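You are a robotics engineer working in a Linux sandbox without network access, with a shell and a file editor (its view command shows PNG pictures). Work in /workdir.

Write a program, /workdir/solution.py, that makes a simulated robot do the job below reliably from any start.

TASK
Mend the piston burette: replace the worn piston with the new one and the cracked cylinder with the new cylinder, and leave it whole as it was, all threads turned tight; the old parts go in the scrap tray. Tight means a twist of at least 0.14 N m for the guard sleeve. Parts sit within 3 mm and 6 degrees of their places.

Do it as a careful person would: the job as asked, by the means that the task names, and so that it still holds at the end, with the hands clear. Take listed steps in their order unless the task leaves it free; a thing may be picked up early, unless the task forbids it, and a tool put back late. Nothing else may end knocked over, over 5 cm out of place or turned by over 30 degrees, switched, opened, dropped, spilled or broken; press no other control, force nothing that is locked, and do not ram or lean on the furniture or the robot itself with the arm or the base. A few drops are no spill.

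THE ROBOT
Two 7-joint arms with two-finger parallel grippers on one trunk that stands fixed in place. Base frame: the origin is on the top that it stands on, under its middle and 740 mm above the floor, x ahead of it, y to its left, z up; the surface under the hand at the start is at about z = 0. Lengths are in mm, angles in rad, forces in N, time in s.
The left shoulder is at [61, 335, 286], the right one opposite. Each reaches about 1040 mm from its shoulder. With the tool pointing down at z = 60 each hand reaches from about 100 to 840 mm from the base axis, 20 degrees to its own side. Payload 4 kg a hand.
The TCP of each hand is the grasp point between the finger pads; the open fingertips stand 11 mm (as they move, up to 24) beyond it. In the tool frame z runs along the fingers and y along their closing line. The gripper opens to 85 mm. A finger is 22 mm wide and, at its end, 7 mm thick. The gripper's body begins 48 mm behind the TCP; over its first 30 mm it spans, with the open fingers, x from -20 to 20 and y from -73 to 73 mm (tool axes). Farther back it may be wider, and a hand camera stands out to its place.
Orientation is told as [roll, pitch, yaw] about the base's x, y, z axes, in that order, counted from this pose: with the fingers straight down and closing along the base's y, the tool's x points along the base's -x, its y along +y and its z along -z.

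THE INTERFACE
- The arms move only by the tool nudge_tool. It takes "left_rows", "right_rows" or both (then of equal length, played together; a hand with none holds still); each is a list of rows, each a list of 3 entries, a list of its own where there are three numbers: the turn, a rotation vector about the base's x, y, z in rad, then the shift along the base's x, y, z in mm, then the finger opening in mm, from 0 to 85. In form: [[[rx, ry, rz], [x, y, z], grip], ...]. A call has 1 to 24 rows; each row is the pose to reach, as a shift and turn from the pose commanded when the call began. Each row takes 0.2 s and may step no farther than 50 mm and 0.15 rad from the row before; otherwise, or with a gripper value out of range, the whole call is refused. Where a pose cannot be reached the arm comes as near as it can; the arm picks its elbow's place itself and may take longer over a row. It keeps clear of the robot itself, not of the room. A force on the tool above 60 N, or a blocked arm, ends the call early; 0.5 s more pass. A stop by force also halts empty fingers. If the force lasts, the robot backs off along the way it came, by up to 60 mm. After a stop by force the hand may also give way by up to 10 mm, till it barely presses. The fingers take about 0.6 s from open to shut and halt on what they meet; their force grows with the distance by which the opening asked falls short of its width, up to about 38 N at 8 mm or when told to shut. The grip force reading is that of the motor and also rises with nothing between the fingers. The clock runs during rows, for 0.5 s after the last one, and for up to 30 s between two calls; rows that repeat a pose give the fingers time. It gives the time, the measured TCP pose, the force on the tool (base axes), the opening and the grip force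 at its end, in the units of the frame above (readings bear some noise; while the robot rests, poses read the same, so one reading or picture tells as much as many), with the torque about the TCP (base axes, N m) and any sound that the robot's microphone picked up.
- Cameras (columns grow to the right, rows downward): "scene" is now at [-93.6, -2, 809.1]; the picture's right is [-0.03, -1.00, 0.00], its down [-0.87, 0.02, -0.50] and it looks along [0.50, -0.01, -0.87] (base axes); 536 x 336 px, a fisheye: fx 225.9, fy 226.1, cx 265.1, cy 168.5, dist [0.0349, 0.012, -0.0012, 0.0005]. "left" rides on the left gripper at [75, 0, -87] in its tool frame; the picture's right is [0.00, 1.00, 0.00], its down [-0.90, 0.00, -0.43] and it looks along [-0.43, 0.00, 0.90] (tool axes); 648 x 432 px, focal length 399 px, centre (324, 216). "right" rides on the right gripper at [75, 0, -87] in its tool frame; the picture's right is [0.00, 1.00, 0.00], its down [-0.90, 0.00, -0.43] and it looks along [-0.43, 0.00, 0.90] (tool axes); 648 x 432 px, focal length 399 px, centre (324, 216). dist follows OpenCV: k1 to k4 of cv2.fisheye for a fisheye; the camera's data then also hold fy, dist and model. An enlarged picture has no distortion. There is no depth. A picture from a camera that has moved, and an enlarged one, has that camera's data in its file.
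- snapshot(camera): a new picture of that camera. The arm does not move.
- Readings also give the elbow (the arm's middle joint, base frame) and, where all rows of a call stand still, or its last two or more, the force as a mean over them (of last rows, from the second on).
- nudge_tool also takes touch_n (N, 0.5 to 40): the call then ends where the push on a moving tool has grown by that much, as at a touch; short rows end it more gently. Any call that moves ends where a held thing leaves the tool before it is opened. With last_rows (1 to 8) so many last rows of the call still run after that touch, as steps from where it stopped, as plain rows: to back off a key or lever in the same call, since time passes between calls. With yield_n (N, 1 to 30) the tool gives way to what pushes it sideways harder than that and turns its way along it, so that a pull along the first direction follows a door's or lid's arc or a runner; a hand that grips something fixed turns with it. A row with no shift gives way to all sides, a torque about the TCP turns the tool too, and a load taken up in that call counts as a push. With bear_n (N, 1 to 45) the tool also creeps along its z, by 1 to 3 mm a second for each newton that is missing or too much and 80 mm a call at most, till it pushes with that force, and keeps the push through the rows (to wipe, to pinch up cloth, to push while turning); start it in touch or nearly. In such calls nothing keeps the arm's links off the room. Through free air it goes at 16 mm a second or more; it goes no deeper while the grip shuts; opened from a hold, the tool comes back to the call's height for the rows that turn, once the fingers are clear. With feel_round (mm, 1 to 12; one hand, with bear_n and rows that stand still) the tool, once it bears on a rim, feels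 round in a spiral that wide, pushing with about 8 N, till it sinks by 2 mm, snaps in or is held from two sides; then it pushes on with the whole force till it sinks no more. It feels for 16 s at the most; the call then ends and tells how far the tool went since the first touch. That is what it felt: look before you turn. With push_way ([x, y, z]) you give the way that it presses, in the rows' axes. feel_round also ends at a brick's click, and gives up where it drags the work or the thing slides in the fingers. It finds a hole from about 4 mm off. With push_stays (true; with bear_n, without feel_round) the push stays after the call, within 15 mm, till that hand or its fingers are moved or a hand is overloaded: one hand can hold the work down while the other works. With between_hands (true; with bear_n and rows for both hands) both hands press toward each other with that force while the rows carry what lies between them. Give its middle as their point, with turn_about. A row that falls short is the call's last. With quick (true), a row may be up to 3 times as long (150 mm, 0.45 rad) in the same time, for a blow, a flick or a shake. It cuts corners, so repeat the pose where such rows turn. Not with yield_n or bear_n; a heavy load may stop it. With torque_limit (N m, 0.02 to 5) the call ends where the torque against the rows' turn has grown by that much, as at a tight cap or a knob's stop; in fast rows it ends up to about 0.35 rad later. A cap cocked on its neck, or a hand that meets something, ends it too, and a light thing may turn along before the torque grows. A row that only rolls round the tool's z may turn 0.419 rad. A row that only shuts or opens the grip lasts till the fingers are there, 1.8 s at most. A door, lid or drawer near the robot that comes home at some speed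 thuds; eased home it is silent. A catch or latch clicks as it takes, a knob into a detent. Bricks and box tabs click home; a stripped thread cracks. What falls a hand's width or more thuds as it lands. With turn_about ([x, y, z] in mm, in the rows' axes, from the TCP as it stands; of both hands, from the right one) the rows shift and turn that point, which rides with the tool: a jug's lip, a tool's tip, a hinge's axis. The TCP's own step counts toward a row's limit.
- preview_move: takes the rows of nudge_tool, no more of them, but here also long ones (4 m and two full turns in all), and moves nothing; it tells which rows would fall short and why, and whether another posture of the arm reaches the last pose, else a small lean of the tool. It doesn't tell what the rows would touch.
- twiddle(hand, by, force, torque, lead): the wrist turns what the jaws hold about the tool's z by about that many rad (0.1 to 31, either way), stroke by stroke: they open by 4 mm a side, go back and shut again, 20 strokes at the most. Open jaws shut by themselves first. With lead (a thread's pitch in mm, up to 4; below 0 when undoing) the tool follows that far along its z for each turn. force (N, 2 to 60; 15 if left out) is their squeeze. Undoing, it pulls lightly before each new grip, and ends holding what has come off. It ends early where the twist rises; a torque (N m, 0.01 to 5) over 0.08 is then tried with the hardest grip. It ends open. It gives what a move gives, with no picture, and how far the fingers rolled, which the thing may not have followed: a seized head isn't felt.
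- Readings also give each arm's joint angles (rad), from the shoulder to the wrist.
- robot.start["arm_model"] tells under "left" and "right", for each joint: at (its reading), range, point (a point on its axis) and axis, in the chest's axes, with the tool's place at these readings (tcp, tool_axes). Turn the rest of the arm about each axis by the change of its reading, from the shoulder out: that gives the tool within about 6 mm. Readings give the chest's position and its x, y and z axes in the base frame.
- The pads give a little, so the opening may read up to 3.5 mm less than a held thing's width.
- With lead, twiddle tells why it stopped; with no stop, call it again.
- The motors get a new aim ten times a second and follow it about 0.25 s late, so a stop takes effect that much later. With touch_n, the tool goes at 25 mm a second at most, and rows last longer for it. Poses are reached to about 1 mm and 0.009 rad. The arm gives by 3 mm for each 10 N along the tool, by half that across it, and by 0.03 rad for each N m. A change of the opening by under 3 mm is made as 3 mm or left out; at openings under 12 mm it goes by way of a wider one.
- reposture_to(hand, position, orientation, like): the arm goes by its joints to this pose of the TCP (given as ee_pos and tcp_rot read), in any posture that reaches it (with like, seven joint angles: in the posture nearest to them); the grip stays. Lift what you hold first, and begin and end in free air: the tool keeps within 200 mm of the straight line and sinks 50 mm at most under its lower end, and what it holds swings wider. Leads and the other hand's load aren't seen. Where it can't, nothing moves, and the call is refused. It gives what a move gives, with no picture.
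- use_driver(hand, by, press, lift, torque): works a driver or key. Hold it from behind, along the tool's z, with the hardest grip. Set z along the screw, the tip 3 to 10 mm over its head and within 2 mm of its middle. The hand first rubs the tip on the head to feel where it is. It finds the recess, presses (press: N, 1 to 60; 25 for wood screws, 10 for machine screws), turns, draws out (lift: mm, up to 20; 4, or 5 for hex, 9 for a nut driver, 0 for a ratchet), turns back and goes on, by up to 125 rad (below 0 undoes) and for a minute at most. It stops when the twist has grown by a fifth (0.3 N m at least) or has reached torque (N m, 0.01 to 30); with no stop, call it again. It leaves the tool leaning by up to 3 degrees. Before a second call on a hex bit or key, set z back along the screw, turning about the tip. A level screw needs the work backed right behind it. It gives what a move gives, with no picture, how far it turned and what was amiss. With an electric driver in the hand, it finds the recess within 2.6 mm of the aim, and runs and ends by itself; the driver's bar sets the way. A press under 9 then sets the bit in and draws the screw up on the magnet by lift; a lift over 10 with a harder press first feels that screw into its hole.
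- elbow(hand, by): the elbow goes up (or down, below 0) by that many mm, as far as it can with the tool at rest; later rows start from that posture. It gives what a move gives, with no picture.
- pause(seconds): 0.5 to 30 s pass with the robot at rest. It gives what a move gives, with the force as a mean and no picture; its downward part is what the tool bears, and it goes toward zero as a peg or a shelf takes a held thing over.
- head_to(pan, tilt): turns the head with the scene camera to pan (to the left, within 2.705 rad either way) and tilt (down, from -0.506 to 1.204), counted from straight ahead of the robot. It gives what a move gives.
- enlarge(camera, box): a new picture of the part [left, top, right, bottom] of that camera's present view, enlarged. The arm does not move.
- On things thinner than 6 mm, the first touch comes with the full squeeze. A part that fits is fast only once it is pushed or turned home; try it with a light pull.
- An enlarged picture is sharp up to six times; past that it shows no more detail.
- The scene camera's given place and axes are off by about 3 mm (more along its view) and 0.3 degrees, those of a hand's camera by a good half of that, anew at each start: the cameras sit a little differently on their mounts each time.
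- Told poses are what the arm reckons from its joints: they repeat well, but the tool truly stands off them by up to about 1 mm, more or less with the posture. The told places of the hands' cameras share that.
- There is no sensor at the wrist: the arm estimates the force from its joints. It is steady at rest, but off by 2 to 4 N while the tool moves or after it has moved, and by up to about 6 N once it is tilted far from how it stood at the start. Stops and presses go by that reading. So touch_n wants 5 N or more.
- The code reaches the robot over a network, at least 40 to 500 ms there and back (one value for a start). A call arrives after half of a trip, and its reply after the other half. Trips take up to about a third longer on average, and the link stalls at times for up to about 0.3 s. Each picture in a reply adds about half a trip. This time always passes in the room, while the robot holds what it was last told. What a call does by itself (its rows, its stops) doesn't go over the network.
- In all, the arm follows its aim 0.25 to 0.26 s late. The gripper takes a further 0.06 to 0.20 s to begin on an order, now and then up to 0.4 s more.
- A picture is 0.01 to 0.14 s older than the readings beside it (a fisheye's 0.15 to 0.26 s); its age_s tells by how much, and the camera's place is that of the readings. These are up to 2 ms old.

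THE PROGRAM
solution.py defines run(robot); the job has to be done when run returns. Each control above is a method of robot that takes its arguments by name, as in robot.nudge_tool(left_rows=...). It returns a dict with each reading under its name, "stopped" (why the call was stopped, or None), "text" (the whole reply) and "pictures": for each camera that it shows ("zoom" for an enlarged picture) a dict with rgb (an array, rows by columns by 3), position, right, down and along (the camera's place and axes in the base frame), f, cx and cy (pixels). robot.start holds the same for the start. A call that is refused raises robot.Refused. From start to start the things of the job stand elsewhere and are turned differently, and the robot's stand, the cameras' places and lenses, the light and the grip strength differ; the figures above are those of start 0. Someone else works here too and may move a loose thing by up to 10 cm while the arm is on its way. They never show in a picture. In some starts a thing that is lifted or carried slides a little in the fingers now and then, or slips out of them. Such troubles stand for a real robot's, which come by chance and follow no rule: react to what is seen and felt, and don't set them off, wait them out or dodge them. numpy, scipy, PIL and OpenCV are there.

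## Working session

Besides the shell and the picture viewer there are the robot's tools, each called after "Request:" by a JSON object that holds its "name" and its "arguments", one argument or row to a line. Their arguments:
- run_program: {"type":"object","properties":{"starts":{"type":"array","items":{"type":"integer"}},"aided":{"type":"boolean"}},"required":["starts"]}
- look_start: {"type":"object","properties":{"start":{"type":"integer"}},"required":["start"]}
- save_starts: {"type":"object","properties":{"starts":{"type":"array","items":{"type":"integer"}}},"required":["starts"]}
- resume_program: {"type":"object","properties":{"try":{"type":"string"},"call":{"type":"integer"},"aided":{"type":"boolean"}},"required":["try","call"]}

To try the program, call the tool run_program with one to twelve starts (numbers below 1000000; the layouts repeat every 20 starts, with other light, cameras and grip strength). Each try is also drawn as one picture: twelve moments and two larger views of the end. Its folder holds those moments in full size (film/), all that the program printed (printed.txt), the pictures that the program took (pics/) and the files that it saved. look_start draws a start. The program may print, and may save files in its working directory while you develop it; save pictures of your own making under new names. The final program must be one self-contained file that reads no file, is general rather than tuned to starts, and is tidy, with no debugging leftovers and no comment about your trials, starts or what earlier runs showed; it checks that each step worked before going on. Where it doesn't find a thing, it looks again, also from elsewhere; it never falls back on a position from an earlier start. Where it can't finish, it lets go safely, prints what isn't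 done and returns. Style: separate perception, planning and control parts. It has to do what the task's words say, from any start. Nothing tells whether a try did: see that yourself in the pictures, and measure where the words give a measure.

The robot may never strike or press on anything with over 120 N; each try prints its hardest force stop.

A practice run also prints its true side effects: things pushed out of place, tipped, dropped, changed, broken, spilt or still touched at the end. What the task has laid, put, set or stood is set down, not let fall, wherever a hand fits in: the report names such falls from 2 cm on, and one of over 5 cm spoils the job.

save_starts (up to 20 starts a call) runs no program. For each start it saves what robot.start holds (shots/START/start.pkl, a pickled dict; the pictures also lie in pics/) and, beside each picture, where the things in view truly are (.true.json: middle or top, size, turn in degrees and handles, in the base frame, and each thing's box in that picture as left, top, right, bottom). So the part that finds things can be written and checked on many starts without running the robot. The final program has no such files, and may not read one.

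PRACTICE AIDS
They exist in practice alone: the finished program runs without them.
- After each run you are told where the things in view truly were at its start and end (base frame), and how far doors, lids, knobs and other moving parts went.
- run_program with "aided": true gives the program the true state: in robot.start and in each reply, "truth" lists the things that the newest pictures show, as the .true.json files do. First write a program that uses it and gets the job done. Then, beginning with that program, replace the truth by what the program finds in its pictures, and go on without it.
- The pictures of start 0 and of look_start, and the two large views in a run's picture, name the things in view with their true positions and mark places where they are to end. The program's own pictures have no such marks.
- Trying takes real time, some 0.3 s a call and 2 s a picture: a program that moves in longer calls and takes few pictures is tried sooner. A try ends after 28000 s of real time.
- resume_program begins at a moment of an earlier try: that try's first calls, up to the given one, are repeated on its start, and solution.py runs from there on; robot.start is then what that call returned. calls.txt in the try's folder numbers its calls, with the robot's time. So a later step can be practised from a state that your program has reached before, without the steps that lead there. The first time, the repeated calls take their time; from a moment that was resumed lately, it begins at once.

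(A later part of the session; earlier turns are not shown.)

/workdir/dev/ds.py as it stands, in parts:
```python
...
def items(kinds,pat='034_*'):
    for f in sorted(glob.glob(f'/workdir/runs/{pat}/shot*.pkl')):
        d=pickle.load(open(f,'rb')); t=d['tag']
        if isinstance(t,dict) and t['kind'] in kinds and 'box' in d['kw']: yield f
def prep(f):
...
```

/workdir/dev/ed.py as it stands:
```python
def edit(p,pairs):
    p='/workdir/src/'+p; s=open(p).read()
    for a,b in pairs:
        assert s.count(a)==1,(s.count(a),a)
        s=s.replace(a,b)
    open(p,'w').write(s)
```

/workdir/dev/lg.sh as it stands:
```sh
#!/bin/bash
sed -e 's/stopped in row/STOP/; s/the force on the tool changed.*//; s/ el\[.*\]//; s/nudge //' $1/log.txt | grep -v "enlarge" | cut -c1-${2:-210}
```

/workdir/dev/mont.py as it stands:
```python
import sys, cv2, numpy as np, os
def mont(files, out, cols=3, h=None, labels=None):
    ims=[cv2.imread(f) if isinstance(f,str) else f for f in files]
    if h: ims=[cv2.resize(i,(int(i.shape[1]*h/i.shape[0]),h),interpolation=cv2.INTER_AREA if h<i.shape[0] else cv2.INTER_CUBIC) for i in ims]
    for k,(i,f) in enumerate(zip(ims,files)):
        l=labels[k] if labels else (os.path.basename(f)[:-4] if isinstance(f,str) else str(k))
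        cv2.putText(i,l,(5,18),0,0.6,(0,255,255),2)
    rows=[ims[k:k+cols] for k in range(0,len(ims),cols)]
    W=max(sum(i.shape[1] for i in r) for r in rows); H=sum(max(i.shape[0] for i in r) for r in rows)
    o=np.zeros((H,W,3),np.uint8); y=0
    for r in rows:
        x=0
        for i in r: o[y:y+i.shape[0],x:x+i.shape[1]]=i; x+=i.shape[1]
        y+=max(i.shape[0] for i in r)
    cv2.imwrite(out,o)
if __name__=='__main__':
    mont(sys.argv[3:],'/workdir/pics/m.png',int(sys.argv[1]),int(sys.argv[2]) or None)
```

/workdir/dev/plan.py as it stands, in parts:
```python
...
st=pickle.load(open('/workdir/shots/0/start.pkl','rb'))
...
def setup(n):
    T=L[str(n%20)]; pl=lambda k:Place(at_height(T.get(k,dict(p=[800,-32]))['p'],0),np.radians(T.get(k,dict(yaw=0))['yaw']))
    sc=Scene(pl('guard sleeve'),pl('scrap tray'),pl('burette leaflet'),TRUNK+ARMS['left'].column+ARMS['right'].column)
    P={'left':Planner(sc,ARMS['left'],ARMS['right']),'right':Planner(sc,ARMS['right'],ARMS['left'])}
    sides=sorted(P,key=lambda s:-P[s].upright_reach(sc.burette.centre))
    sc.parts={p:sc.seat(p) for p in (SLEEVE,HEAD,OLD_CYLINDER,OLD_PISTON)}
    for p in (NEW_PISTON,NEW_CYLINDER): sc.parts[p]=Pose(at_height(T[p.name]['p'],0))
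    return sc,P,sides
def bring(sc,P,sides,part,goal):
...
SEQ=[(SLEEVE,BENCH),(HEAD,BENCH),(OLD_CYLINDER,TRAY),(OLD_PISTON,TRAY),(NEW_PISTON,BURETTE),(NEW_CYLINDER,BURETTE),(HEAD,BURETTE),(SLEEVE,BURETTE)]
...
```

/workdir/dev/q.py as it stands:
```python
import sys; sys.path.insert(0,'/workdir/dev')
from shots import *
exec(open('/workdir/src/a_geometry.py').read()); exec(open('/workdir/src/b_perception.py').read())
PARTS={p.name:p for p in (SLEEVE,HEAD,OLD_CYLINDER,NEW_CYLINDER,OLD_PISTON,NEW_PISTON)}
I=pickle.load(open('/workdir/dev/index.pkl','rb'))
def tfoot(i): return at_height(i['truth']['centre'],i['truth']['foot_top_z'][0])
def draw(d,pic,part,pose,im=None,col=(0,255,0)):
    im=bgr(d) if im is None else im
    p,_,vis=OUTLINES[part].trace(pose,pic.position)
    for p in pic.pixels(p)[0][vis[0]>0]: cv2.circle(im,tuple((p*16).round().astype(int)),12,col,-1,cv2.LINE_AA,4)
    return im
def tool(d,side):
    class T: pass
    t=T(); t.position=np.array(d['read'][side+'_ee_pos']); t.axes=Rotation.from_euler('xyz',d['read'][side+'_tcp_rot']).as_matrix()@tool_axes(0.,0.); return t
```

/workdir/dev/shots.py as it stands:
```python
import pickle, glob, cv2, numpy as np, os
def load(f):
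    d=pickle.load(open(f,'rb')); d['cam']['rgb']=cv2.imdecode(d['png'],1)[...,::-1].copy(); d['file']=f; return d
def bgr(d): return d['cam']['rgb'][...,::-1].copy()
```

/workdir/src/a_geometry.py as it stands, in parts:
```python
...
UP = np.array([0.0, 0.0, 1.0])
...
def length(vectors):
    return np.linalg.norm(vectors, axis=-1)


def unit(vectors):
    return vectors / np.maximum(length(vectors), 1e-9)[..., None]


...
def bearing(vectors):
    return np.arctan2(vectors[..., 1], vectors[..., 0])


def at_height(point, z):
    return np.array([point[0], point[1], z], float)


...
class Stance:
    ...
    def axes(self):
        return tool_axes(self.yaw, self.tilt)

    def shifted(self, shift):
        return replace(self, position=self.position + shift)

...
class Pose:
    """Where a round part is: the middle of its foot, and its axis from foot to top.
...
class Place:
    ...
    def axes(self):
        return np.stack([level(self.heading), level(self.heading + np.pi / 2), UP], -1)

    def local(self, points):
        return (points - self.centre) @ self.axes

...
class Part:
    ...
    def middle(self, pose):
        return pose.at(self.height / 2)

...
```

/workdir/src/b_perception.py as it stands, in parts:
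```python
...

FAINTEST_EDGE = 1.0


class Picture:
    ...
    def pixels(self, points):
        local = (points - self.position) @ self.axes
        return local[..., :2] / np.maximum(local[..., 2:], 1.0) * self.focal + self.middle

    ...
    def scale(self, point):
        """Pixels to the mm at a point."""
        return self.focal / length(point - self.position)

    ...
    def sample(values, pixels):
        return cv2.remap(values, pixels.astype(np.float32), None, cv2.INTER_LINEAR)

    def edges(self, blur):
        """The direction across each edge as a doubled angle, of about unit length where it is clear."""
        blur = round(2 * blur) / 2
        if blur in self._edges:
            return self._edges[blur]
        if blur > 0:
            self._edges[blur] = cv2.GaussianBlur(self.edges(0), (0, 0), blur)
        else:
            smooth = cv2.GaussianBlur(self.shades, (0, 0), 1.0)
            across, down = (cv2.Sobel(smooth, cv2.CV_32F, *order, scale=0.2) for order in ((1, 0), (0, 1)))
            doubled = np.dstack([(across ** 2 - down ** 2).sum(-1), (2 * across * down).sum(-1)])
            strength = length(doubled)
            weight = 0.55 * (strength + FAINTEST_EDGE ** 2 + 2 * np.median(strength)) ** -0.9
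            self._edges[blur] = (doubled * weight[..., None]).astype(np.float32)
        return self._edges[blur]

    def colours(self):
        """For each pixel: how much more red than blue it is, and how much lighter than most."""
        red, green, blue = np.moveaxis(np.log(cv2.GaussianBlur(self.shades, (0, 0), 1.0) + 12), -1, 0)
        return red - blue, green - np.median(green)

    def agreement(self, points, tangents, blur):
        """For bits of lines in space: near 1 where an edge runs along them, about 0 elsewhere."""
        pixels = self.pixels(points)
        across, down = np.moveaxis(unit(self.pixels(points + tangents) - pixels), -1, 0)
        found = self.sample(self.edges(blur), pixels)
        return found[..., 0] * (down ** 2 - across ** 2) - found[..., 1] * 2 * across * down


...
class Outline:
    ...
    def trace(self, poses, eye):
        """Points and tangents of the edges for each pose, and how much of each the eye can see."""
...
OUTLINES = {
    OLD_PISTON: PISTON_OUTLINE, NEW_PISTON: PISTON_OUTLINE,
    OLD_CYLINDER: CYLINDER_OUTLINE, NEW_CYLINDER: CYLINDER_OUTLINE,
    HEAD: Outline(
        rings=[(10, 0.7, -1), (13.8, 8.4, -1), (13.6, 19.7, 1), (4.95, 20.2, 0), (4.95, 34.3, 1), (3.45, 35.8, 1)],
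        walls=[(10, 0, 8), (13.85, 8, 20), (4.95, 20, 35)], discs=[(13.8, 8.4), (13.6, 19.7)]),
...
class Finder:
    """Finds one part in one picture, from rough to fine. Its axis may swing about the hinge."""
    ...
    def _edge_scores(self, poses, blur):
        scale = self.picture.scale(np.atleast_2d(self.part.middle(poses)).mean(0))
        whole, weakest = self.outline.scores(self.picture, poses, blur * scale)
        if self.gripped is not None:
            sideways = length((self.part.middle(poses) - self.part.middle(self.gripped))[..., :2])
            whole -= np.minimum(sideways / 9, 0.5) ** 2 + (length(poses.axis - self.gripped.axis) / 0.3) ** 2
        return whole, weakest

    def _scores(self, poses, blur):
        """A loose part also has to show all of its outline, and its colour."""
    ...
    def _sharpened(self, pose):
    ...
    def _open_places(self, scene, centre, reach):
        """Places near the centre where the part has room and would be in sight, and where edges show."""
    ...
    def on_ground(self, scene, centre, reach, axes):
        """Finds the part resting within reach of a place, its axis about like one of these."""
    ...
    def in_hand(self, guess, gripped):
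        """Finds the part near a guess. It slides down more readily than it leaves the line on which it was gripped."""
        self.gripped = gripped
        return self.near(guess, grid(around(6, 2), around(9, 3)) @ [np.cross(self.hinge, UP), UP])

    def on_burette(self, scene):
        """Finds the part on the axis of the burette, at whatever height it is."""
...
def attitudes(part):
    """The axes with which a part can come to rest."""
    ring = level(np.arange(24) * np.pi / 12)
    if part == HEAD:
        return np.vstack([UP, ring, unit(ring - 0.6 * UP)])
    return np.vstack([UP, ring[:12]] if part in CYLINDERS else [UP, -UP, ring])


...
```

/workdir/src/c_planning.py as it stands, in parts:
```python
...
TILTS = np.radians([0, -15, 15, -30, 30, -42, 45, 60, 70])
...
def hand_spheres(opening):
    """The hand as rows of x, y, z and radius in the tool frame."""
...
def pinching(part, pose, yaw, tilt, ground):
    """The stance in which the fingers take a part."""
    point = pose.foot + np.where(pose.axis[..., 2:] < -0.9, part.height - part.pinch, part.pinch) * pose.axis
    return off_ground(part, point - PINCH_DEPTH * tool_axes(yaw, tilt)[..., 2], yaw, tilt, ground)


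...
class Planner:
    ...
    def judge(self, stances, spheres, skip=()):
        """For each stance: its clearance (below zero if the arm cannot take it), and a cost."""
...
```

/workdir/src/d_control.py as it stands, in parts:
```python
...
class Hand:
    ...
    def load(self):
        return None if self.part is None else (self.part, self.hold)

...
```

```bash
cd /workdir; dev/lg.sh runs/036_start65 200 > /tmp/l65.txt; n=$(grep -n "left the fingers" /tmp/l65.txt | cut -d: -f1 | head -1); sed -n "$((n-8)),$((n))p" /tmp/l65.txt; echo ....; n=$(grep -n "INJECT" /tmp/l65.txt | cut -d: -f1 | tail -1); sed -n "$((n-6)),$((n+22))p" /tmp/l65.txt; cat runs/036_start65/printed.txt | tail -5; cat dev/plan.py
```

```text
  EYE sight valve head 0.81 [208.   99.5 125.4] [0. 0. 1.] err [ 0.  -0.5  0.4] tilt 0 [0.81, 0.81]
  #96 r1  t229.6 [207.6, 99.9, 184.9] [0.003, 0.002, -1.92] F[2.8, 2.5, -0.2] Mz0.08 w44.2 g0.1 j7 -0.34
  #97 r8 {'touch_n': 15} t232.4 [207.0, 99.3, 137.4] [0.003, 0.002, -1.918] F[0.8, 3.2, 2.3] Mz0.41 w44.2 g0.0 j7 -0.398
  #98 r2  t234.2 [207.1, 99.2, 137.7] [0.003, 0.002, -1.92] F[0.6, 3.0, 2.4] Mz0.37 w28.2 g33.1 j7 -0.4
  #99 r7 {'touch_n': 40} t236.3 [206.7, 100.0, 151.5] [0.003, 0.002, -1.92] F[2.4, 2.6, -1.4] Mz0.04 w28.2 g33.0 j7 -0.386
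  #100 r3  t237.6 [206.6, 99.5, 185.6] [0.003, 0.002, -1.92] F[2.1, 1.7, -0.8] Mz0.26 w28.2 g32.7 j7 -0.353
  EYE grip valve head 0.76 [206.7  99.3 171.9] [-0. -0.  1.] err [-0.3 -0.7 -1.1] tilt 0 moved [-0.6  0.1  1. ] [-0.  0. -0.] 
  #103 r10  t241.4 [87.1, 139.7, 78.1] [0.0, 0.002, -2.616] F[1.2, 2.5, -0.6] Mz0.34 w19.5 g0.0 j7 -1.278 STOP 10 (right hand): the held thing left the tool; the commanded pose is now the measured one
Trying again: the valve head has left the fingers.
....
  #239 r13  t512.8 [562.1, -144.0, 73.0] [0.003, -0.262, 0.803] F[0.9, 1.8, -1.1] Mz0.28 w41.9 g0.0 j7 -2.492
  EYE sight new cylinder 0.6 [ 577.2 -127.    13. ] [-0.7  -0.71  0.  ] err [-1.8  0.   0. ] tilt 90 [0.6, 0.6]
  #241 r1  t514.8 [561.0, -143.1, 73.0] [0.003, -0.262, 0.794] F[0.6, 1.7, -1.0] Mz0.25 w41.9 g0.1 j7 -2.501
  #242 r7 {'touch_n': 15} t517.6 [561.7, -143.2, 27.6] [0.003, -0.262, 0.794] F[2.3, 1.8, 0.2] Mz0.27 w41.9 g0.1 j7 -2.471
  #243 r2  t519.6 [561.5, -143.3, 27.4] [0.003, -0.262, 0.794] F[2.9, 1.3, -0.4] Mz0.27 w25.6 g32.6 j7 -2.471
  #244 r3  t521.0 [561.3, -143.1, 65.9] [-0.002, -0.255, 0.796] F[1.3, 3.1, -1.0] Mz0.02 w38.4 g0.0 j7 -2.534
INJECT new cylinder [ 561. -143.   66.] bottom 38
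  #245 r2  t522.3 [561.2, -143.2, 65.8] [-0.002, -0.255, 0.794] F[1.3, 3.1, -1.0] Mz0.02 w18.2 g0.0 j7 -2.534
Trying again: the new cylinder has left the fingers.
  #246 r4  t523.8 [561.1, -143.0, 111.2] [-0.002, -0.255, 0.796] F[-1.0, 2.0, -3.2] Mz0.05 w18.2 g0.0 j7 -2.541
  #248 r22  t529.2 [599.0, -165.1, 179.2] [-0.003, -0.265, 2.619] F[-0.2, 1.7, -0.5] Mz0.31 w18.2 g0.1 j7 -0.937
  EYE spot new cylinder 0.18 NONE truth [574.0, -124.0, 13.0] [0.29, 0.2, 0.29, 0.18, 0.24, 0.18]
  #254 r18  t540.8 [540.2, -330.3, 601.2] [-0.002, 0.894, 3.14] F[3.3, 4.9, 0.4] Mz-0.38 w18.2 g0.0 j7 0.12
  EYE glimpse new cylinder 0.26 [ 566.9 -121.8   13. ] [0.64 0.77 0.  ] err [-7.1  2.2  0.1] tilt 90 all [0.34, 0.27, 0.26] 
  EYE glimpse new cylinder 0.18 NONE truth [574.0, -124.0, 13.0] all [] 
  EYE glimpse new cylinder 0.15 NONE truth [574.0, -124.0, 13.0] all [] 
  EYE glimpse new cylinder 0.0 NONE truth [574.0, -124.0, 13.0] all [] 
  EYE glimpse new cylinder 0.15 NONE truth [574.0, -124.0, 13.0] all [] 
  #261 r18  t556.2 [600.4, -150.3, 179.5] [0.002, -0.267, 2.442] F[0.9, 1.8, -0.3] Mz0.29 w85.1 g0.0 j7 -1.133
  EYE spot new cylinder 0.15 NONE truth [574.0, -124.0, 13.0] [0.15]
  #264 r18  t562.4 [540.4, -330.2, 600.7] [0.002, 0.897, -3.14] F[1.3, 4.1, 1.3] Mz-0.09 w85.1 g0.0 j7 0.134
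  EYE glimpse new cylinder 0.27 [188.1  25.7  35. ] [0. 0. 1.] err [-385.9  149.7   22. ] tilt 90 all [0.4, 0.37, 0.27] 
  EYE glimpse new cylinder 0.22 NONE truth [574.0, -124.0, 13.0] all [] 
  EYE glimpse new cylinder 0.22 NONE truth [574.0, -124.0, 13.0] all [] 
  EYE glimpse new cylinder 0.2 NONE truth [574.0, -124.0, 13.0] all [] 
  #270 r24  t577.7 [231.8, 26.1, 179.4] [0.004, -0.262, 3.141] F[1.5, 1.0, -0.9] Mz0.16 w85.1 g0.1 j7 -1.388
  EYE spot new cylinder 0.18 NONE truth [574.0, -124.0, 13.0] [0.3, 0.19, 0.28, 0.23, 0.22, 0.18]
  #276 r2  t586.2 [225.4, 19.1, 179.6] [0.004, -0.26, 2.967] F[2.1, 2.6, 0.2] Mz0.33 w85.1 g0.0 j7 -1.517
  EYE spot new cylinder 0.18 NONE truth [574.0, -124.0, 13.0] [0.29, 0.26, 0.28, 0.19, 0.25, 0.18]
Stopped: the new cylinder could not be brought to rest on the burette. Not done: fit the new cylinder; put the valve head back; screw the guard sleeve
While withdrawing: the right hand has no clear way out. cpu 722
import sys,pickle,json,time
sys.path.insert(0,'/workdir/dev')
for f in ('a_geometry','c_planning'): exec(open(f'/workdir/src/{f}.py').read())
L=json.load(open('/workdir/dev/layouts.json'))
st=pickle.load(open('/workdir/shots/0/start.pkl','rb'))
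ARMS={s:Linkage(st['arm_model'][s],np.array(st['chest position'])) for s in ('left','right')}
def setup(n):
    T=L[str(n%20)]; pl=lambda k:Place(at_height(T.get(k,dict(p=[800,-32]))['p'],0),np.radians(T.get(k,dict(yaw=0))['yaw']))
    sc=Scene(pl('guard sleeve'),pl('scrap tray'),pl('burette leaflet'),TRUNK+ARMS['left'].column+ARMS['right'].column)
    P={'left':Planner(sc,ARMS['left'],ARMS['right']),'right':Planner(sc,ARMS['right'],ARMS['left'])}
    sides=sorted(P,key=lambda s:-P[s].upright_reach(sc.burette.centre))
    sc.parts={p:sc.seat(p) for p in (SLEEVE,HEAD,OLD_CYLINDER,OLD_PISTON)}
    for p in (NEW_PISTON,NEW_CYLINDER): sc.parts[p]=Pose(at_height(T[p.name]['p'],0))
    return sc,P,sides
def bring(sc,P,sides,part,goal):
    log=[]
    for _ in range(6):
        found=None
        for spots in P[sides[0]].stops(part,goal):
            for s in sides[:1 if spots.region==BURETTE else 2]:
                for pose,grasps in P[s].ways_to_take(part,sc.parts[part],spots):
                    h=grasps[0].shifted(P[s].rise(part,pose)*UP)
                    if next(P[s].routes(ARMS[s].rest,h,part.opening),False): found=(spots,s,pose,grasps[0]); break
                if found: break
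            if found: break
        if not found: return log+['FAIL']
        spots,s,pose,g=found; hold=pose.seen_from(g); del sc.parts[part]
        stance,lean,rise=next(P[s].settings(part,hold,spots))
        q=hold.carried_by(stance); m=part.middle(q); sc.parts[part]=q if spots.region==BURETTE else Pose(q.foot+(sc.ground(m)+part.depth(lean)-m[2])*UP,q.axis); log.append(f"{s[0]}{np.degrees(g.tilt):.0f}")
        if spots.region==goal and (lean==0 or goal==TRAY): return log
    return log+['LOOP']
SEQ=[(SLEEVE,BENCH),(HEAD,BENCH),(OLD_CYLINDER,TRAY),(OLD_PISTON,TRAY),(NEW_PISTON,BURETTE),(NEW_CYLINDER,BURETTE),(HEAD,BURETTE),(SLEEVE,BURETTE)]
if __name__=='__main__':
    for n in range(20):
        t=time.time(); sc,P,sides=setup(n)
        v=[[len(P[s].views(sc.parts[p].foot)) for s in sides] for p in (NEW_PISTON,NEW_CYLINDER)]
        print(n,sides[0],v,*[','.join(bring(sc,P,sides,p,g)) for p,g in SEQ],f'{time.time()-t:.0f}s')
```

```bash
cd /workdir; cat > dev/plan6.py <<'E'
from plan import *
def case(n,k,c,ax):
    sc,P,sides=setup(n)
    if sc.burette.local(sc.leaflet.centre)[1]<0: sc.burette=replace(sc.burette,heading=sc.burette.heading+np.pi)
    for p,g in SEQ[:k]: bring(sc,P,sides,p,g)
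    part,goal=SEQ[k]; ax=unit(np.array(ax,float)); c=np.array(c,float)
    pose=sc.parts[part]=Pose(c-ax*part.height/2,ax)
    return sc,P,sides,part,goal,pose
CASES={60:(6,(665,227,14),(.1,1,0)),64:(5,(555,32,13),(1,0,0)),66:(0,(573,-241,25),(.9,.3,0)),67:(3,(131,-177,10),(1,0,0)),65:(5,(574,-124,13),(.7,.7,0))}
if __name__=='__main__':
  for n,a in CASES.items():
    sc,P,sides,part,goal,pose=case(n,*a); c=part.middle(pose)
    print(n,part.name,'burette',sc.burette.centre.round(),round(np.degrees(sc.burette.heading)),'local',sc.burette.local(c).round(),'tray',sc.tray.local(c).round(),'leaf',sc.leaflet.local(c).round(),'axis local',(pose.axis@sc.burette.axes).round(2))
    for s in sides:
        out=[]
        for tilt in TILTS:
            yaws=bearing(pose.axis)+np.array([0,np.pi]); st=pinching(part,pose,yaws,tilt,0.0)
            g=np.min([P[s].judge(st.shifted(h*UP),hand_spheres(part.opening+2),[part])[0] for h in (0,25,50)],axis=0)
            out.append(f"{np.degrees(tilt):.0f}:{g.round().astype(int).tolist()}")
        print('  ',s,*out)
    print('  ',bring(sc,P,sides,part,goal))
E
python3 dev/plan6.py; cat dev/v5.py
```

```text
60 valve head burette [208.   0.   0.] -90 local [-227.  457.   14.] tray [-477.  447.   14.] leaf [-272.  210.   14.] axis local [-1.   0.1  0. ]
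   left 0:[-31, -31] -15:[-30, -30] 15:[-30, -30] -30:[-29, -33] 30:[-33, -29] -42:[-28, -34] 45:[-34, -28] 60:[-41, -61] 70:[-35, -64]
   right 0:[-1, -1] -15:[-1, -1] 15:[-1, -1] -30:[-29, -1] 30:[-1, -29] -42:[-28, -1] 45:[-1, -28] 60:[-1, -54] 70:[-1, -1]
   ['FAIL']
64 new cylinder burette [550. -42.   0.] 0 local [ 5. 74. 13.] tray [-245.   64.   13.] leaf [  77. -233.   13.] axis local [1. 0. 0.]
   right 0:[-17, -17] -15:[-16, -16] 15:[-1, -16] -30:[-18, -1] 30:[-1, -18] -42:[-1, -1] 45:[-1, -1] 60:[-1, -1] 70:[-1, -1]
   left 0:[-1, -17] -15:[-16, -16] 15:[-1, -16] -30:[-18, -1] 30:[-1, -18] -42:[-1, -1] 45:[-1, -1] 60:[-1, -1] 70:[-1, -1]
   ['FAIL']
66 guard sleeve burette [208. 100.   0.] -90 local [341. 365.  25.] tray [ 91. 355.  25.] leaf [275.  89.  25.] axis local [-0.32  0.95  0.  ]
   right 0:[-1, -19] -15:[-1, -17] 15:[-1, -11] -30:[-1, -20] 30:[-1, -1] -42:[-1, -1] 45:[-1, -1] 60:[-1, -1] 70:[-1, -1]
   left 0:[-1, -1] -15:[-1, -1] 15:[-1, -1] -30:[-1, -1] 30:[-1, -1] -42:[0, -1] 45:[-1, 1] 60:[-1, 3] 70:[-1, -1]
   ['FAIL']
67 worn piston burette [208.   0.   0.] -90 local [177. -77.  10.] tray [-73. -87.  10.] leaf [ 266. -368.   10.] axis local [0. 1. 0.]
   left 0:[6, 6] -15:[6, 2] 15:[2, 6] -30:[-28, -2] 30:[-2, -28] -42:[-63, -5] 45:[-8, -70] 60:[-22, -1] 70:[-20, -1]
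   right 0:[-1, -1] -15:[-1, -1] 15:[-1, -1] -30:[-1, -2] 30:[-1, -1] -42:[-1, -5] 45:[-1, -1] 60:[-1, -1] 70:[-1, -1]
   ['l0']
65 new cylinder burette [208. 100.   0.] -90 local [224. 366.  13.] tray [-26. 356.  13.] leaf [246. 125.  13.] axis local [-0.71  0.71  0.  ]
   right 0:[-1, -18] -15:[-22, -6] 15:[-1, -22] -30:[-1, -1] 30:[-1, -1] -42:[-1, -1] 45:[-1, -1] 60:[-1, -1] 70:[-1, -1]
   left 0:[-18, -18] -15:[-22, -6] 15:[-15, -22] -30:[-11, -1] 30:[-1, -11] -42:[-9, -1] 45:[-1, -8] 60:[-1, -1] 70:[-1, -1]
   ['r-15', 'r-30', 'r0']
from q import *
from mont import mont
import sys
run,part,kinds=sys.argv[1],sys.argv[2],sys.argv[3].split(','); lo,hi=int(sys.argv[4]),int(sys.argv[5])
ims=[];lab=[]
for f in sorted(glob.glob(f'/workdir/runs/{run}/shot*.pkl')):
    d=load(f); t=d['tag']
    if isinstance(t,dict) and part in t['part'] and t['kind'] in kinds and 'box' in d['kw']:
        ims.append(bgr(d)); lab.append(f[-8:-4]+' '+t['kind'])
print(len(ims)); mont(ims[lo:hi],'/workdir/pics/m.png',int(sys.argv[6]) if len(sys.argv)>6 else 4,int(sys.argv[7]) if len(sys.argv)>7 else 260,lab[lo:hi])
```

```bash
cd /workdir; n=$(grep -n "no clear way" /tmp/l65.txt | cut -d: -f1 | head -1); sed -n "$((n-9)),$((n+8))p" /tmp/l65.txt | cut -c1-230; grep -n "EYE spot new cyl" /tmp/l65.txt | head -8 | cut -c1-200; cd dev; python3 v5.py 036_start65 "new cylinder" spot,sight 7 23 4 240
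```

```text
  #342 r13  t746.2 [469.8, -60.5, 312.3] [0.0, 0.0, -2.007] F[0.1, 1.5, -1.6] Mz0.13 w85.1 g0.1 j7 0.051
  #343 r13  t750.2 [261.9, -98.9, 183.8] [0.002, -0.262, -1.571] F[1.1, 0.9, 0.2] Mz0.16 w85.1 g0.0 j7 -0.126
  EYE spot new cylinder 0.17 NONE truth [574.0, -124.0, 13.0] [0.17]
  #346 r14  t755.5 [425.8, -287.9, 181.7] [-0.003, -0.264, -2.794] F[-0.5, 1.9, -1.0] Mz0.24 w85.1 g0.0 j7 -0.304
  #347 r14  t759.0 [589.8, -477.0, 179.1] [-0.002, -0.264, 2.272] F[0.1, 2.5, -0.3] Mz0.22 w85.1 g0.2 j7 -0.766
  EYE spot new cylinder 0.17 NONE truth [574.0, -124.0, 13.0] [0.17]
  #350 r21  t765.8 [617.8, 58.6, 141.4] [-0.001, -0.726, 2.098] F[-2.0, 2.6, -1.3] Mz0.1 w85.1 g0.0 j7 -1.457
  EYE spot new cylinder 0.18 NONE truth [574.0, -124.0, 13.0] [0.18]
FOUND new cylinder None truth ([574.0, -124.0, 13.0], 90) room 42
Trying again: the right hand has no clear way out.
  #353 r9  t774.2 [599.1, -165.8, 178.5] [0.003, -0.262, 2.614] F[-0.6, 1.9, -3.0] Mz0.03 w85.1 g0.0 j7 -0.972
  EYE spot new cylinder 0.15 NONE truth [574.0, -124.0, 13.0] [0.15]
  #356 r18  t780.4 [540.4, -329.7, 602.0] [0.002, 0.901, 3.138] F[2.4, 5.4, 1.4] Mz-0.38 w85.1 g0.0 j7 0.154
  EYE glimpse new cylinder 0.24 [ 566.9 -121.8   13. ] [0.64 0.77 0.  ] err [-7.1  2.2  0. ] tilt 90 all [0.35, 0.25, 0.24] 
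  EYE glimpse new cylinder 0.18 NONE truth [574.0, -124.0, 13.0] all [] 
  EYE glimpse new cylinder 0.16 NONE truth [574.0, -124.0, 13.0] all [] 
  EYE glimpse new cylinder 0.0 NONE truth [574.0, -124.0, 13.0] all [] 
  EYE glimpse new cylinder 0.16 NONE truth [574.0, -124.0, 13.0] all [] 
25:  EYE spot new cylinder 0.73 [304.  154.3  35. ] [0. 0. 1.] err [-0.  -0.7  0. ] tilt 0 [0.5, 0.73]
152:  EYE spot new cylinder 0.2 NONE truth [279.0, 192.0, 13.0] [0.3, 0.28, 0.29, 0.19, 0.27, 0.2]
161:  EYE spot new cylinder 0.17 NONE truth [279.0, 192.0, 13.0] [0.28, 0.23, 0.26, 0.24, 0.27, 0.17]
163:  EYE spot new cylinder 0.19 NONE truth [279.0, 192.0, 13.0] [0.19]
165:  EYE spot new cylinder 0.59 [279.2 190.9  13. ] [-0.04  1.    0.  ] err [ 0.2 -1.1  0.1] tilt 90 [0.35, 0.59]
197:  EYE spot new cylinder 0.56 [ 577.6 -128.2   13. ] [0.7  0.72 0.  ] err [-1.4 -1.2  0. ] tilt 90 [0.37, 0.56]
211:  EYE spot new cylinder 0.18 NONE truth [574.0, -124.0, 13.0] [0.29, 0.2, 0.29, 0.18, 0.24, 0.18]
219:  EYE spot new cylinder 0.15 NONE truth [574.0, -124.0, 13.0] [0.15]
214
```

View /workdir/pics/m.png

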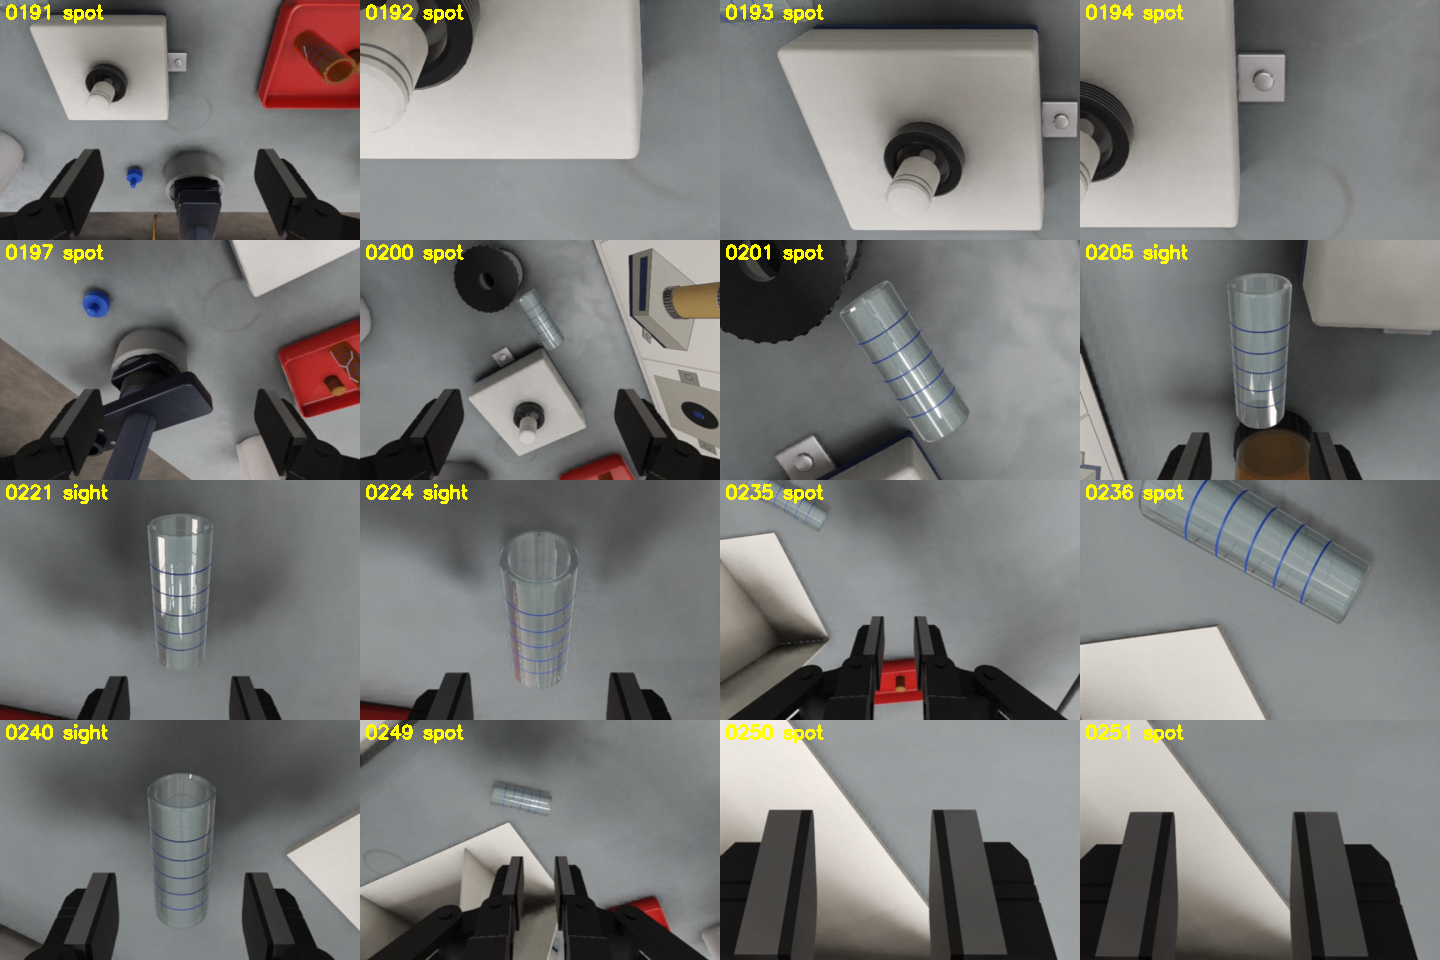

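```bash
cd /workdir/dev; cat q.py | head -60; cat q15.py; cat ds.py | head -70
```

```text
import sys; sys.path.insert(0,'/workdir/dev')
from shots import *
exec(open('/workdir/src/a_geometry.py').read()); exec(open('/workdir/src/b_perception.py').read())
PARTS={p.name:p for p in (SLEEVE,HEAD,OLD_CYLINDER,NEW_CYLINDER,OLD_PISTON,NEW_PISTON)}
I=pickle.load(open('/workdir/dev/index.pkl','rb'))
def tfoot(i): return at_height(i['truth']['centre'],i['truth']['foot_top_z'][0])
def draw(d,pic,part,pose,im=None,col=(0,255,0)):
    im=bgr(d) if im is None else im
    p,_,vis=OUTLINES[part].trace(pose,pic.position)
    for p in pic.pixels(p)[0][vis[0]>0]: cv2.circle(im,tuple((p*16).round().astype(int)),12,col,-1,cv2.LINE_AA,4)
    return im
def tool(d,side):
    class T: pass
    t=T(); t.position=np.array(d['read'][side+'_ee_pos']); t.axes=Rotation.from_euler('xyz',d['read'][side+'_tcp_rot']).as_matrix()@tool_axes(0.,0.); return t
from ds import *
from multiprocessing import Pool
import time
def one(f):
    d,pic,part,sc,p=prep(f); k=d['tag']['kind']; t=time.process_time()
    c=at_height(part.middle(p),0)+(np.r_[5,-4,0] if k=='zoom' else np.r_[31,-22,0])
    s,q=Finder(pic,part).on_ground(sc,c,{'zoom':16,'wide':120,'head':150}[k],attitudes(part))
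    if q is None: return k,part.name,f,0,99,0,0,0
    dot=q.axis@p.axis; dot=abs(dot) if part in CYLINDERS else dot
    return k,part.name,f,round(s,2),round(length(part.middle(q)-part.middle(p)),1),round(dot,2),round(p.axis[2]),time.process_time()-t
fs=list(items(sys.argv[1].split(',')))
with Pool(2) as Q: R=Q.map(one,fs)
for k in sorted({(r[0],r[1]) for r in R}):
    r=[x for x in R if x[:2]==k]; ok=[x for x in r if x[4]<8 and x[5]>.95]
    print(k,len(ok),'/',len(r),'scores',sorted(float(x[3]) for x in ok)[:3],'maxerr',max([x[4] for x in ok]+[0]),'t %.1f'%np.mean([x[7] for x in r]),[(x[2][-15:-13]+x[2][-8:-4],*map(float,x[3:7])) for x in r if x not in ok])
from sc import *
def items(kinds,pat='034_*'):
    for f in sorted(glob.glob(f'/workdir/runs/{pat}/shot*.pkl')):
        d=pickle.load(open(f,'rb')); t=d['tag']
        if isinstance(t,dict) and t['kind'] in kinds and 'box' in d['kw']: yield f
def prep(f):
    d=load(f); t=d['tag']; part=PARTS[t['part']]; n=int(f.split('start')[1].split('/')[0]); sc=scene_of(n)
    data=dict(d['cam'])
    if t['side']: h=tool(d,t['side']); data['position']=h.position+h.axes@t['mount']
    pic=Picture(data,t.get('offset',0.0))
    sc.parts={PARTS[k]:Pose(*v) for k,v in t.get('others',{}).items() if k!=part.name}
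    g=Pose(*t['guess']); tr=d['known'][part.name]; c=np.array(tr['centre'],float)
    return d,pic,part,sc,Pose(c-part.height/2*g.axis,g.axis)
```

```bash
cd /workdir/dev; cat sc.py; cat > q18.py <<'E'
from ds import *
d,pic,part,sc,p=prep('/workdir/runs/036_start65/shot0249.pkl')
print(sc.leaflet, d['known'][part.name]['centre'], d['tag']['guess'])
c=np.array([574,-124,13.]); place=np.array([561,-143,0.])
F=Finder(pic,part); print(F.on_ground(sc,place,120,attitudes(part)))
pl=F._open_places(sc,place,120); print(len(pl), length(pl[:,:2]-c[:2]).min(), np.argmin(length(pl[:,:2]-c[:2])))
print(F.picture.sample(F.likeness,F.picture.pixels(c[None,None])))
w,l=pic.colours(); px=pic.pixels(c).round().astype(int); print(w[px[1],px[0]],l[px[1],px[0]])
print(Finder(pic,part).on_ground(sc,c,12,attitudes(part)), pic.scale(c))
E
python3 q18.py
```

```text
from q import *
import json
L=json.load(open('/workdir/dev/layouts.json'))
TRUNK = [((0, 0, 0), (0, 0, 100), 55), ((-100, 0, 100), (55, 0, 100), 32),((30, 0, 110), (-95, 0, 760), 35), ((-95, 0, 810), (-95, 0, 811), 85)]
def cols(y):
    sh=np.array([61,y,286.]); foot=at_height(sh,0)
    return [(foot, sh - 60 * UP, 47), (foot - [25, 0, 0], foot + [-25, 0, 100], 42),(sh - 10 * UP, sh, 62)]
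POSTS=TRUNK+cols(335)+cols(-335)
def scene_of(n):
    T=L[str(n%20)]; pl=lambda k:Place(at_height(T.get(k,dict(p=[800,-32]))['p'],0),np.radians(T.get(k,dict(yaw=0))['yaw']))
    return Scene(pl('guard sleeve'),pl('scrap tray'),pl('burette leaflet'),POSTS)
Place(centre=array([462., 128.,   0.]), heading=np.float64(-1.6231562043547265)) [574.0, -124.0, 13.0] (array([ 561.2, -143.2,    0. ]), array([0., 0., 1.]))
(np.float64(0.2917533058800507), Pose(foot=array([ 489.53823704, -108.29993841,   13.05      ]), axis=array([-0.94075014,  0.33910054,  0.        ])))
1500 1.4142135623730951 9
[[1.1]]
-0.12612009 0.14916563
(np.float64(0.1351017785766737), Pose(foot=array([ 569.10441261, -164.61667975,   13.05      ]), axis=array([0.37760037, 0.92596866, 0.        ]))) 1.4703346897111678
```

```bash
cd /workdir/dev; cat >> q18.py <<'E'
ax=unit(np.array([.64,.77,0])); q=Pose(c-35*ax,ax)
print(d['kw'], d['cam'].keys(), d['cam']['position'], pic.position, d['read']['right_ee_pos'], d['tag']['side'])
im=draw(d,pic,part,q); cv2.imwrite('/workdir/pics/m.png',cv2.resize(im,None,fx=1.6,fy=1.6))
for b in (1.4,.4,.12): print(b,F._edge_scores(q,b),F._scores(q,b))
print(F._sharpened(q))
E
python3 q18.py | tail -6
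```

```text
(np.float64(0.1351017785766737), Pose(foot=array([ 569.10441261, -164.61667975,   13.05      ]), axis=array([0.37760037, 0.92596866, 0.        ]))) 1.4703346897111678
{'camera': 'right', 'box': [0, 0, 648, 432]} dict_keys(['position', 'right', 'down', 'along', 'f', 'cx', 'cy', 'age_s', 'rgb']) [ 682.3 -212.7  244.4] [ 680.42141314 -213.11853773  245.94120895] [599.0, -165.1, 179.2] right
1.4 (array([-0.0227988]), array([-0.16158891])) [-0.09219385]
0.4 (array([-0.0143093]), array([-0.13991018])) [-0.07710974]
0.12 (array([-0.01372051]), array([-0.13806983])) [-0.07589517]
(np.float64(0.11437121934156042), Pose(foot=array([ 553.93307822, -155.22391564,   15.65167594]), axis=array([0.63886946, 0.76931516, 0.        ])))
```

View /workdir/pics/m.png

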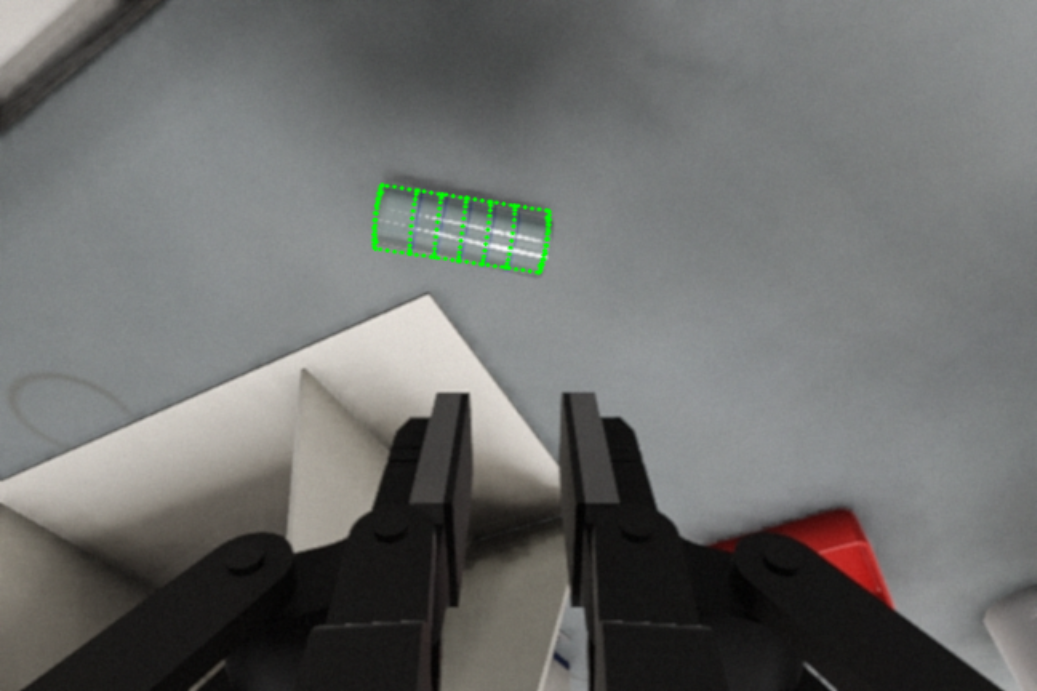

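```bash
cd /workdir/dev; cat >> q18.py <<'E'
P,T,S=OUTLINES[part].trace(q,pic.position); a=pic.agreement(P,T,0)[0]; px=pic.pixels(P)[0]; o=np.array([220,95]); k=8
im=cv2.resize(bgr(d)[95:185,220:360],None,fx=k,fy=k,interpolation=cv2.INTER_CUBIC); im2=im.copy()
for u,v,s in zip(px,a,S[0]):
    if s>0: cv2.circle(im2,tuple(((u-o+.5)*k).round().astype(int)),3,(0,int(255*min(1,v)),0) if v>0 else (0,0,int(255*min(1,-v))),-1)
cv2.imwrite('/workdir/pics/m.png',cv2.resize(np.hstack([im,im2]),None,fx=.65,fy=.65,interpolation=cv2.INTER_AREA))
E
python3 q18.py | tail -1
```

```text
(np.float64(0.11437121934156042), Pose(foot=array([ 553.93307822, -155.22391564,   15.65167594]), axis=array([0.63886946, 0.76931516, 0.        ])))
```

View /workdir/pics/m.png

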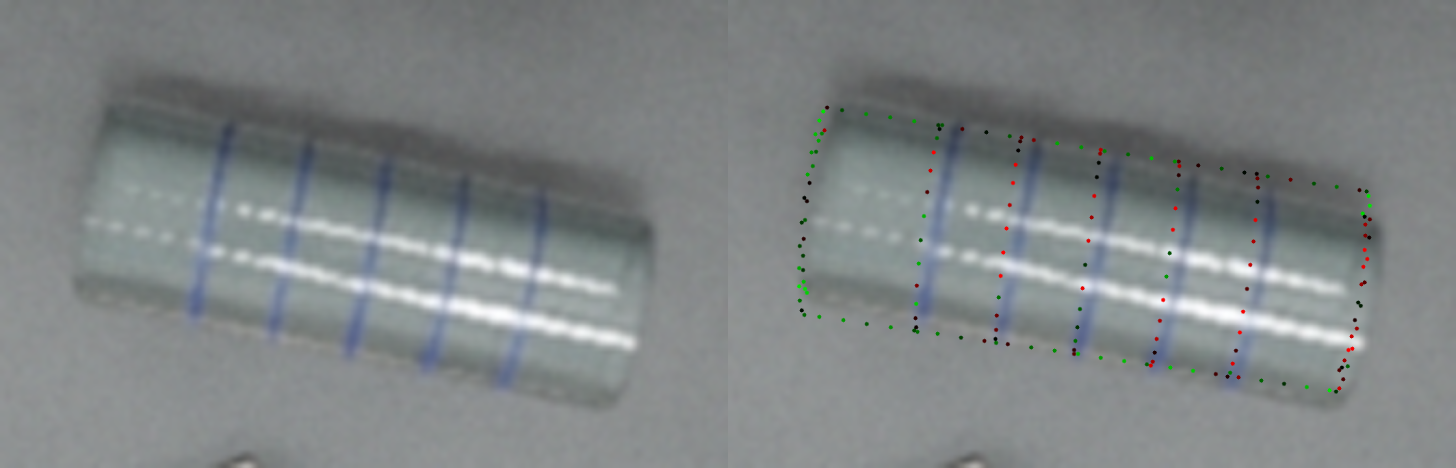

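```bash
cd /workdir/dev; cat q9.py; ls ../runs | cut -c1-3 | uniq -c | tail -12; sed -n 1,30p shots.py
```

```text
from sc import *
from multiprocessing import Pool
cv2.setNumThreads(1)
exec(open('/workdir/src/c_planning.py').read().split('CAMERA')[0]); POSTS=TRUNK+cols(335)+cols(-335)
import re
def one(r):
    n=int(r[-2:]); sc=replace(scene_of(n),posts=POSTS); sc.parts[SLEEVE]=sc.seat(SLEEVE); out=[]
    sh=np.array([float(x) for x in re.search(r'shift \[(.*?)\]',open(r+'/log.txt').read()).group(1).split()])
    for f in sorted(glob.glob(r+'/shot*.pkl')):
        d=load(f); t=d['tag']
        if isinstance(t,dict) and t['kind']=='glimpse' and 'new' in t['part']:
            part=PARTS[t['part']]; tp=at_height(L[str(n%20)][part.name]['p'],0); pic=Picture(d['cam'],sh)
            s2=replace(sc,parts={**sc.parts,**({NEW_PISTON:Pose(at_height(L[str(n%20)]['new piston']['p'],0))} if part==NEW_CYLINDER else {})})
            s,p=Finder(pic,part).on_ground(s2,t['guess'][0],150,[UP])
            inside=np.abs(tp-t['guess'][0]).max()<150
            if inside: out.append(f"{part.name[4:7]} TRUE {s:.2f} e{length(p.foot-tp):.0f} ({Finder(pic,part).on_ground(s2,tp,12,[UP])[0]:.2f})")
            elif s>0.3: out.append(f"{part.name[4:7]} false {s:.2f} {p.foot[:2].round()}")
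    return f'{n} '+'; '.join(out)
if __name__=='__main__':
    with Pool(2) as P:
        for l in P.map(one,sorted(glob.glob(f'/workdir/runs/{sys.argv[1]}_*'))): print(l)
      1 025
      1 026
      1 027
      1 028
      1 029
      8 030
      2 031
     12 032
      3 033
      3 034
      1 035
      8 036
import pickle, glob, cv2, numpy as np, os
def load(f):
    d=pickle.load(open(f,'rb')); d['cam']['rgb']=cv2.imdecode(d['png'],1)[...,::-1].copy(); d['file']=f; return d
def bgr(d): return d['cam']['rgb'][...,::-1].copy()
```

```bash
cd /workdir; cp -r src src_bak3; python3 - <<'E'
import sys; sys.path.insert(0,'dev')
from ed import edit
edit('src/b_perception.py',[("""            smooth = cv2.GaussianBlur(self.shades, (0, 0), 1.0)
            across""","""            smooth = cv2.GaussianBlur(self.shades, (0, 0), 1.0)
            smooth += (COLOUR_WEIGHT - 1) * (smooth - smooth.mean(-1, keepdims=True))
            across"""),("FAINTEST_EDGE = 1.0\n","FAINTEST_EDGE = 1.0\nCOLOUR_WEIGHT = 1.0\n")])
E
cat >> dev/q.py <<'E'
COLOUR_WEIGHT=float(os.environ.get('CW',COLOUR_WEIGHT))
cv2.setNumThreads(1)
E
cat > dev/q19.py <<'E'
from ds import *
from multiprocessing import Pool
def one(f):
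    d=load(f); t=d['tag']; part=PARTS[t['part']]
    tr=[x for x in d['truth'] or [] if x['name']==part.name]
    if not tr: return None
    d,pic,part,sc,p=prep(f); g=Pose(*t['guess']); c=np.array(tr[0]['centre'],float)
    if length(part.middle(g)-c)>10: return None
    if t['kind']=='grip':
        h=tool(d,t['side']); s,q=Finder(pic,part,h.axes[:,1]).in_hand(g,g); k='grip'
    elif sc.on_burette(g):
        sc.burette=replace(sc.burette,centre=at_height(g.foot,0)); s,q=Finder(pic,part).on_burette(sc); k='seat'
    else: s,q=Finder(pic,part).on_ground(sc,part.middle(g),12,[g.axis]); k='loose'
    return k,part.name,s,(99 if q is None else length(part.middle(q)-c)),f[-23:]
fs=list(items(['sight','grip'],sys.argv[1]))[::int(sys.argv[2])]
with Pool(2) as Q: R=[r for r in Q.map(one,fs,4) if r]
for k in sorted({r[:2] for r in R}):
    r=np.array([x[2:4] for x in R if x[:2]==k]); print(f'{k[0]:6}{k[1]:17} n{len(r):3} score min {r[:,0].min():.2f} med {np.median(r[:,0]):.2f} err med {np.median(r[:,1]):.1f} max {r[:,1].max():.1f}')
E
cd dev; for w in 1 3; do echo CW $w; CW=$w python3 q18.py | sed -n '2p;9p' | cut -c1-200; ( time CW=$w python3 q19.py '032_*' 1 ) 2>&1 | grep -v -E "^$|user|sys"; done
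```

```text
CW 1
Traceback (most recent call last):
  File "/workdir/dev/q19.py", line 1, in <module>
    from ds import *
  File "/workdir/dev/ds.py", line 1, in <module>
    from sc import *
  File "/workdir/dev/sc.py", line 1, in <module>
    from q import *
  File "/workdir/dev/q.py", line 15, in <module>
    COLOUR_WEIGHT=float(os.environ.get('CW',COLOUR_WEIGHT))
                                            ^^^^^^^^^^^^^
NameError: name 'COLOUR_WEIGHT' is not defined
real	0m0.723s
CW 3
Traceback (most recent call last):
  File "/workdir/dev/q19.py", line 1, in <module>
    from ds import *
  File "/workdir/dev/ds.py", line 1, in <module>
    from sc import *
  File "/workdir/dev/sc.py", line 1, in <module>
    from q import *
  File "/workdir/dev/q.py", line 15, in <module>
    COLOUR_WEIGHT=float(os.environ.get('CW',COLOUR_WEIGHT))
                                            ^^^^^^^^^^^^^
NameError: name 'COLOUR_WEIGHT' is not defined
real	0m0.714sTraceback (most recent call last):
  File "<stdin>", line 3, in <module>
  File "/workdir/dev/ed.py", line 2, in edit
    p='/workdir/src/'+p; s=open(p).read()
                           ~~~~^^^
FileNotFoundError: [Errno 2] No such file or directory: '/workdir/src/src/b_perception.py'
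Traceback (most recent call last):
  File "/workdir/dev/q18.py", line 1, in <module>
    from ds import *
  File "/workdir/dev/ds.py", line 1, in <module>
    from sc import *
  File "/workdir/dev/sc.py", line 1, in <module>
    from q import *
  File "/workdir/dev/q.py", line 15, in <module>
    COLOUR_WEIGHT=float(os.environ.get('CW',COLOUR_WEIGHT))
                                            ^^^^^^^^^^^^^
NameError: name 'COLOUR_WEIGHT' is not defined
Traceback (most recent call last):
  File "/workdir/dev/q18.py", line 1, in <module>
    from ds import *
  File "/workdir/dev/ds.py", line 1, in <module>
    from sc import *
  File "/workdir/dev/sc.py", line 1, in <module>
    from q import *
  File "/workdir/dev/q.py", line 15, in <module>
    COLOUR_WEIGHT=float(os.environ.get('CW',COLOUR_WEIGHT))
                                            ^^^^^^^^^^^^^
NameError: name 'COLOUR_WEIGHT' is not defined
```

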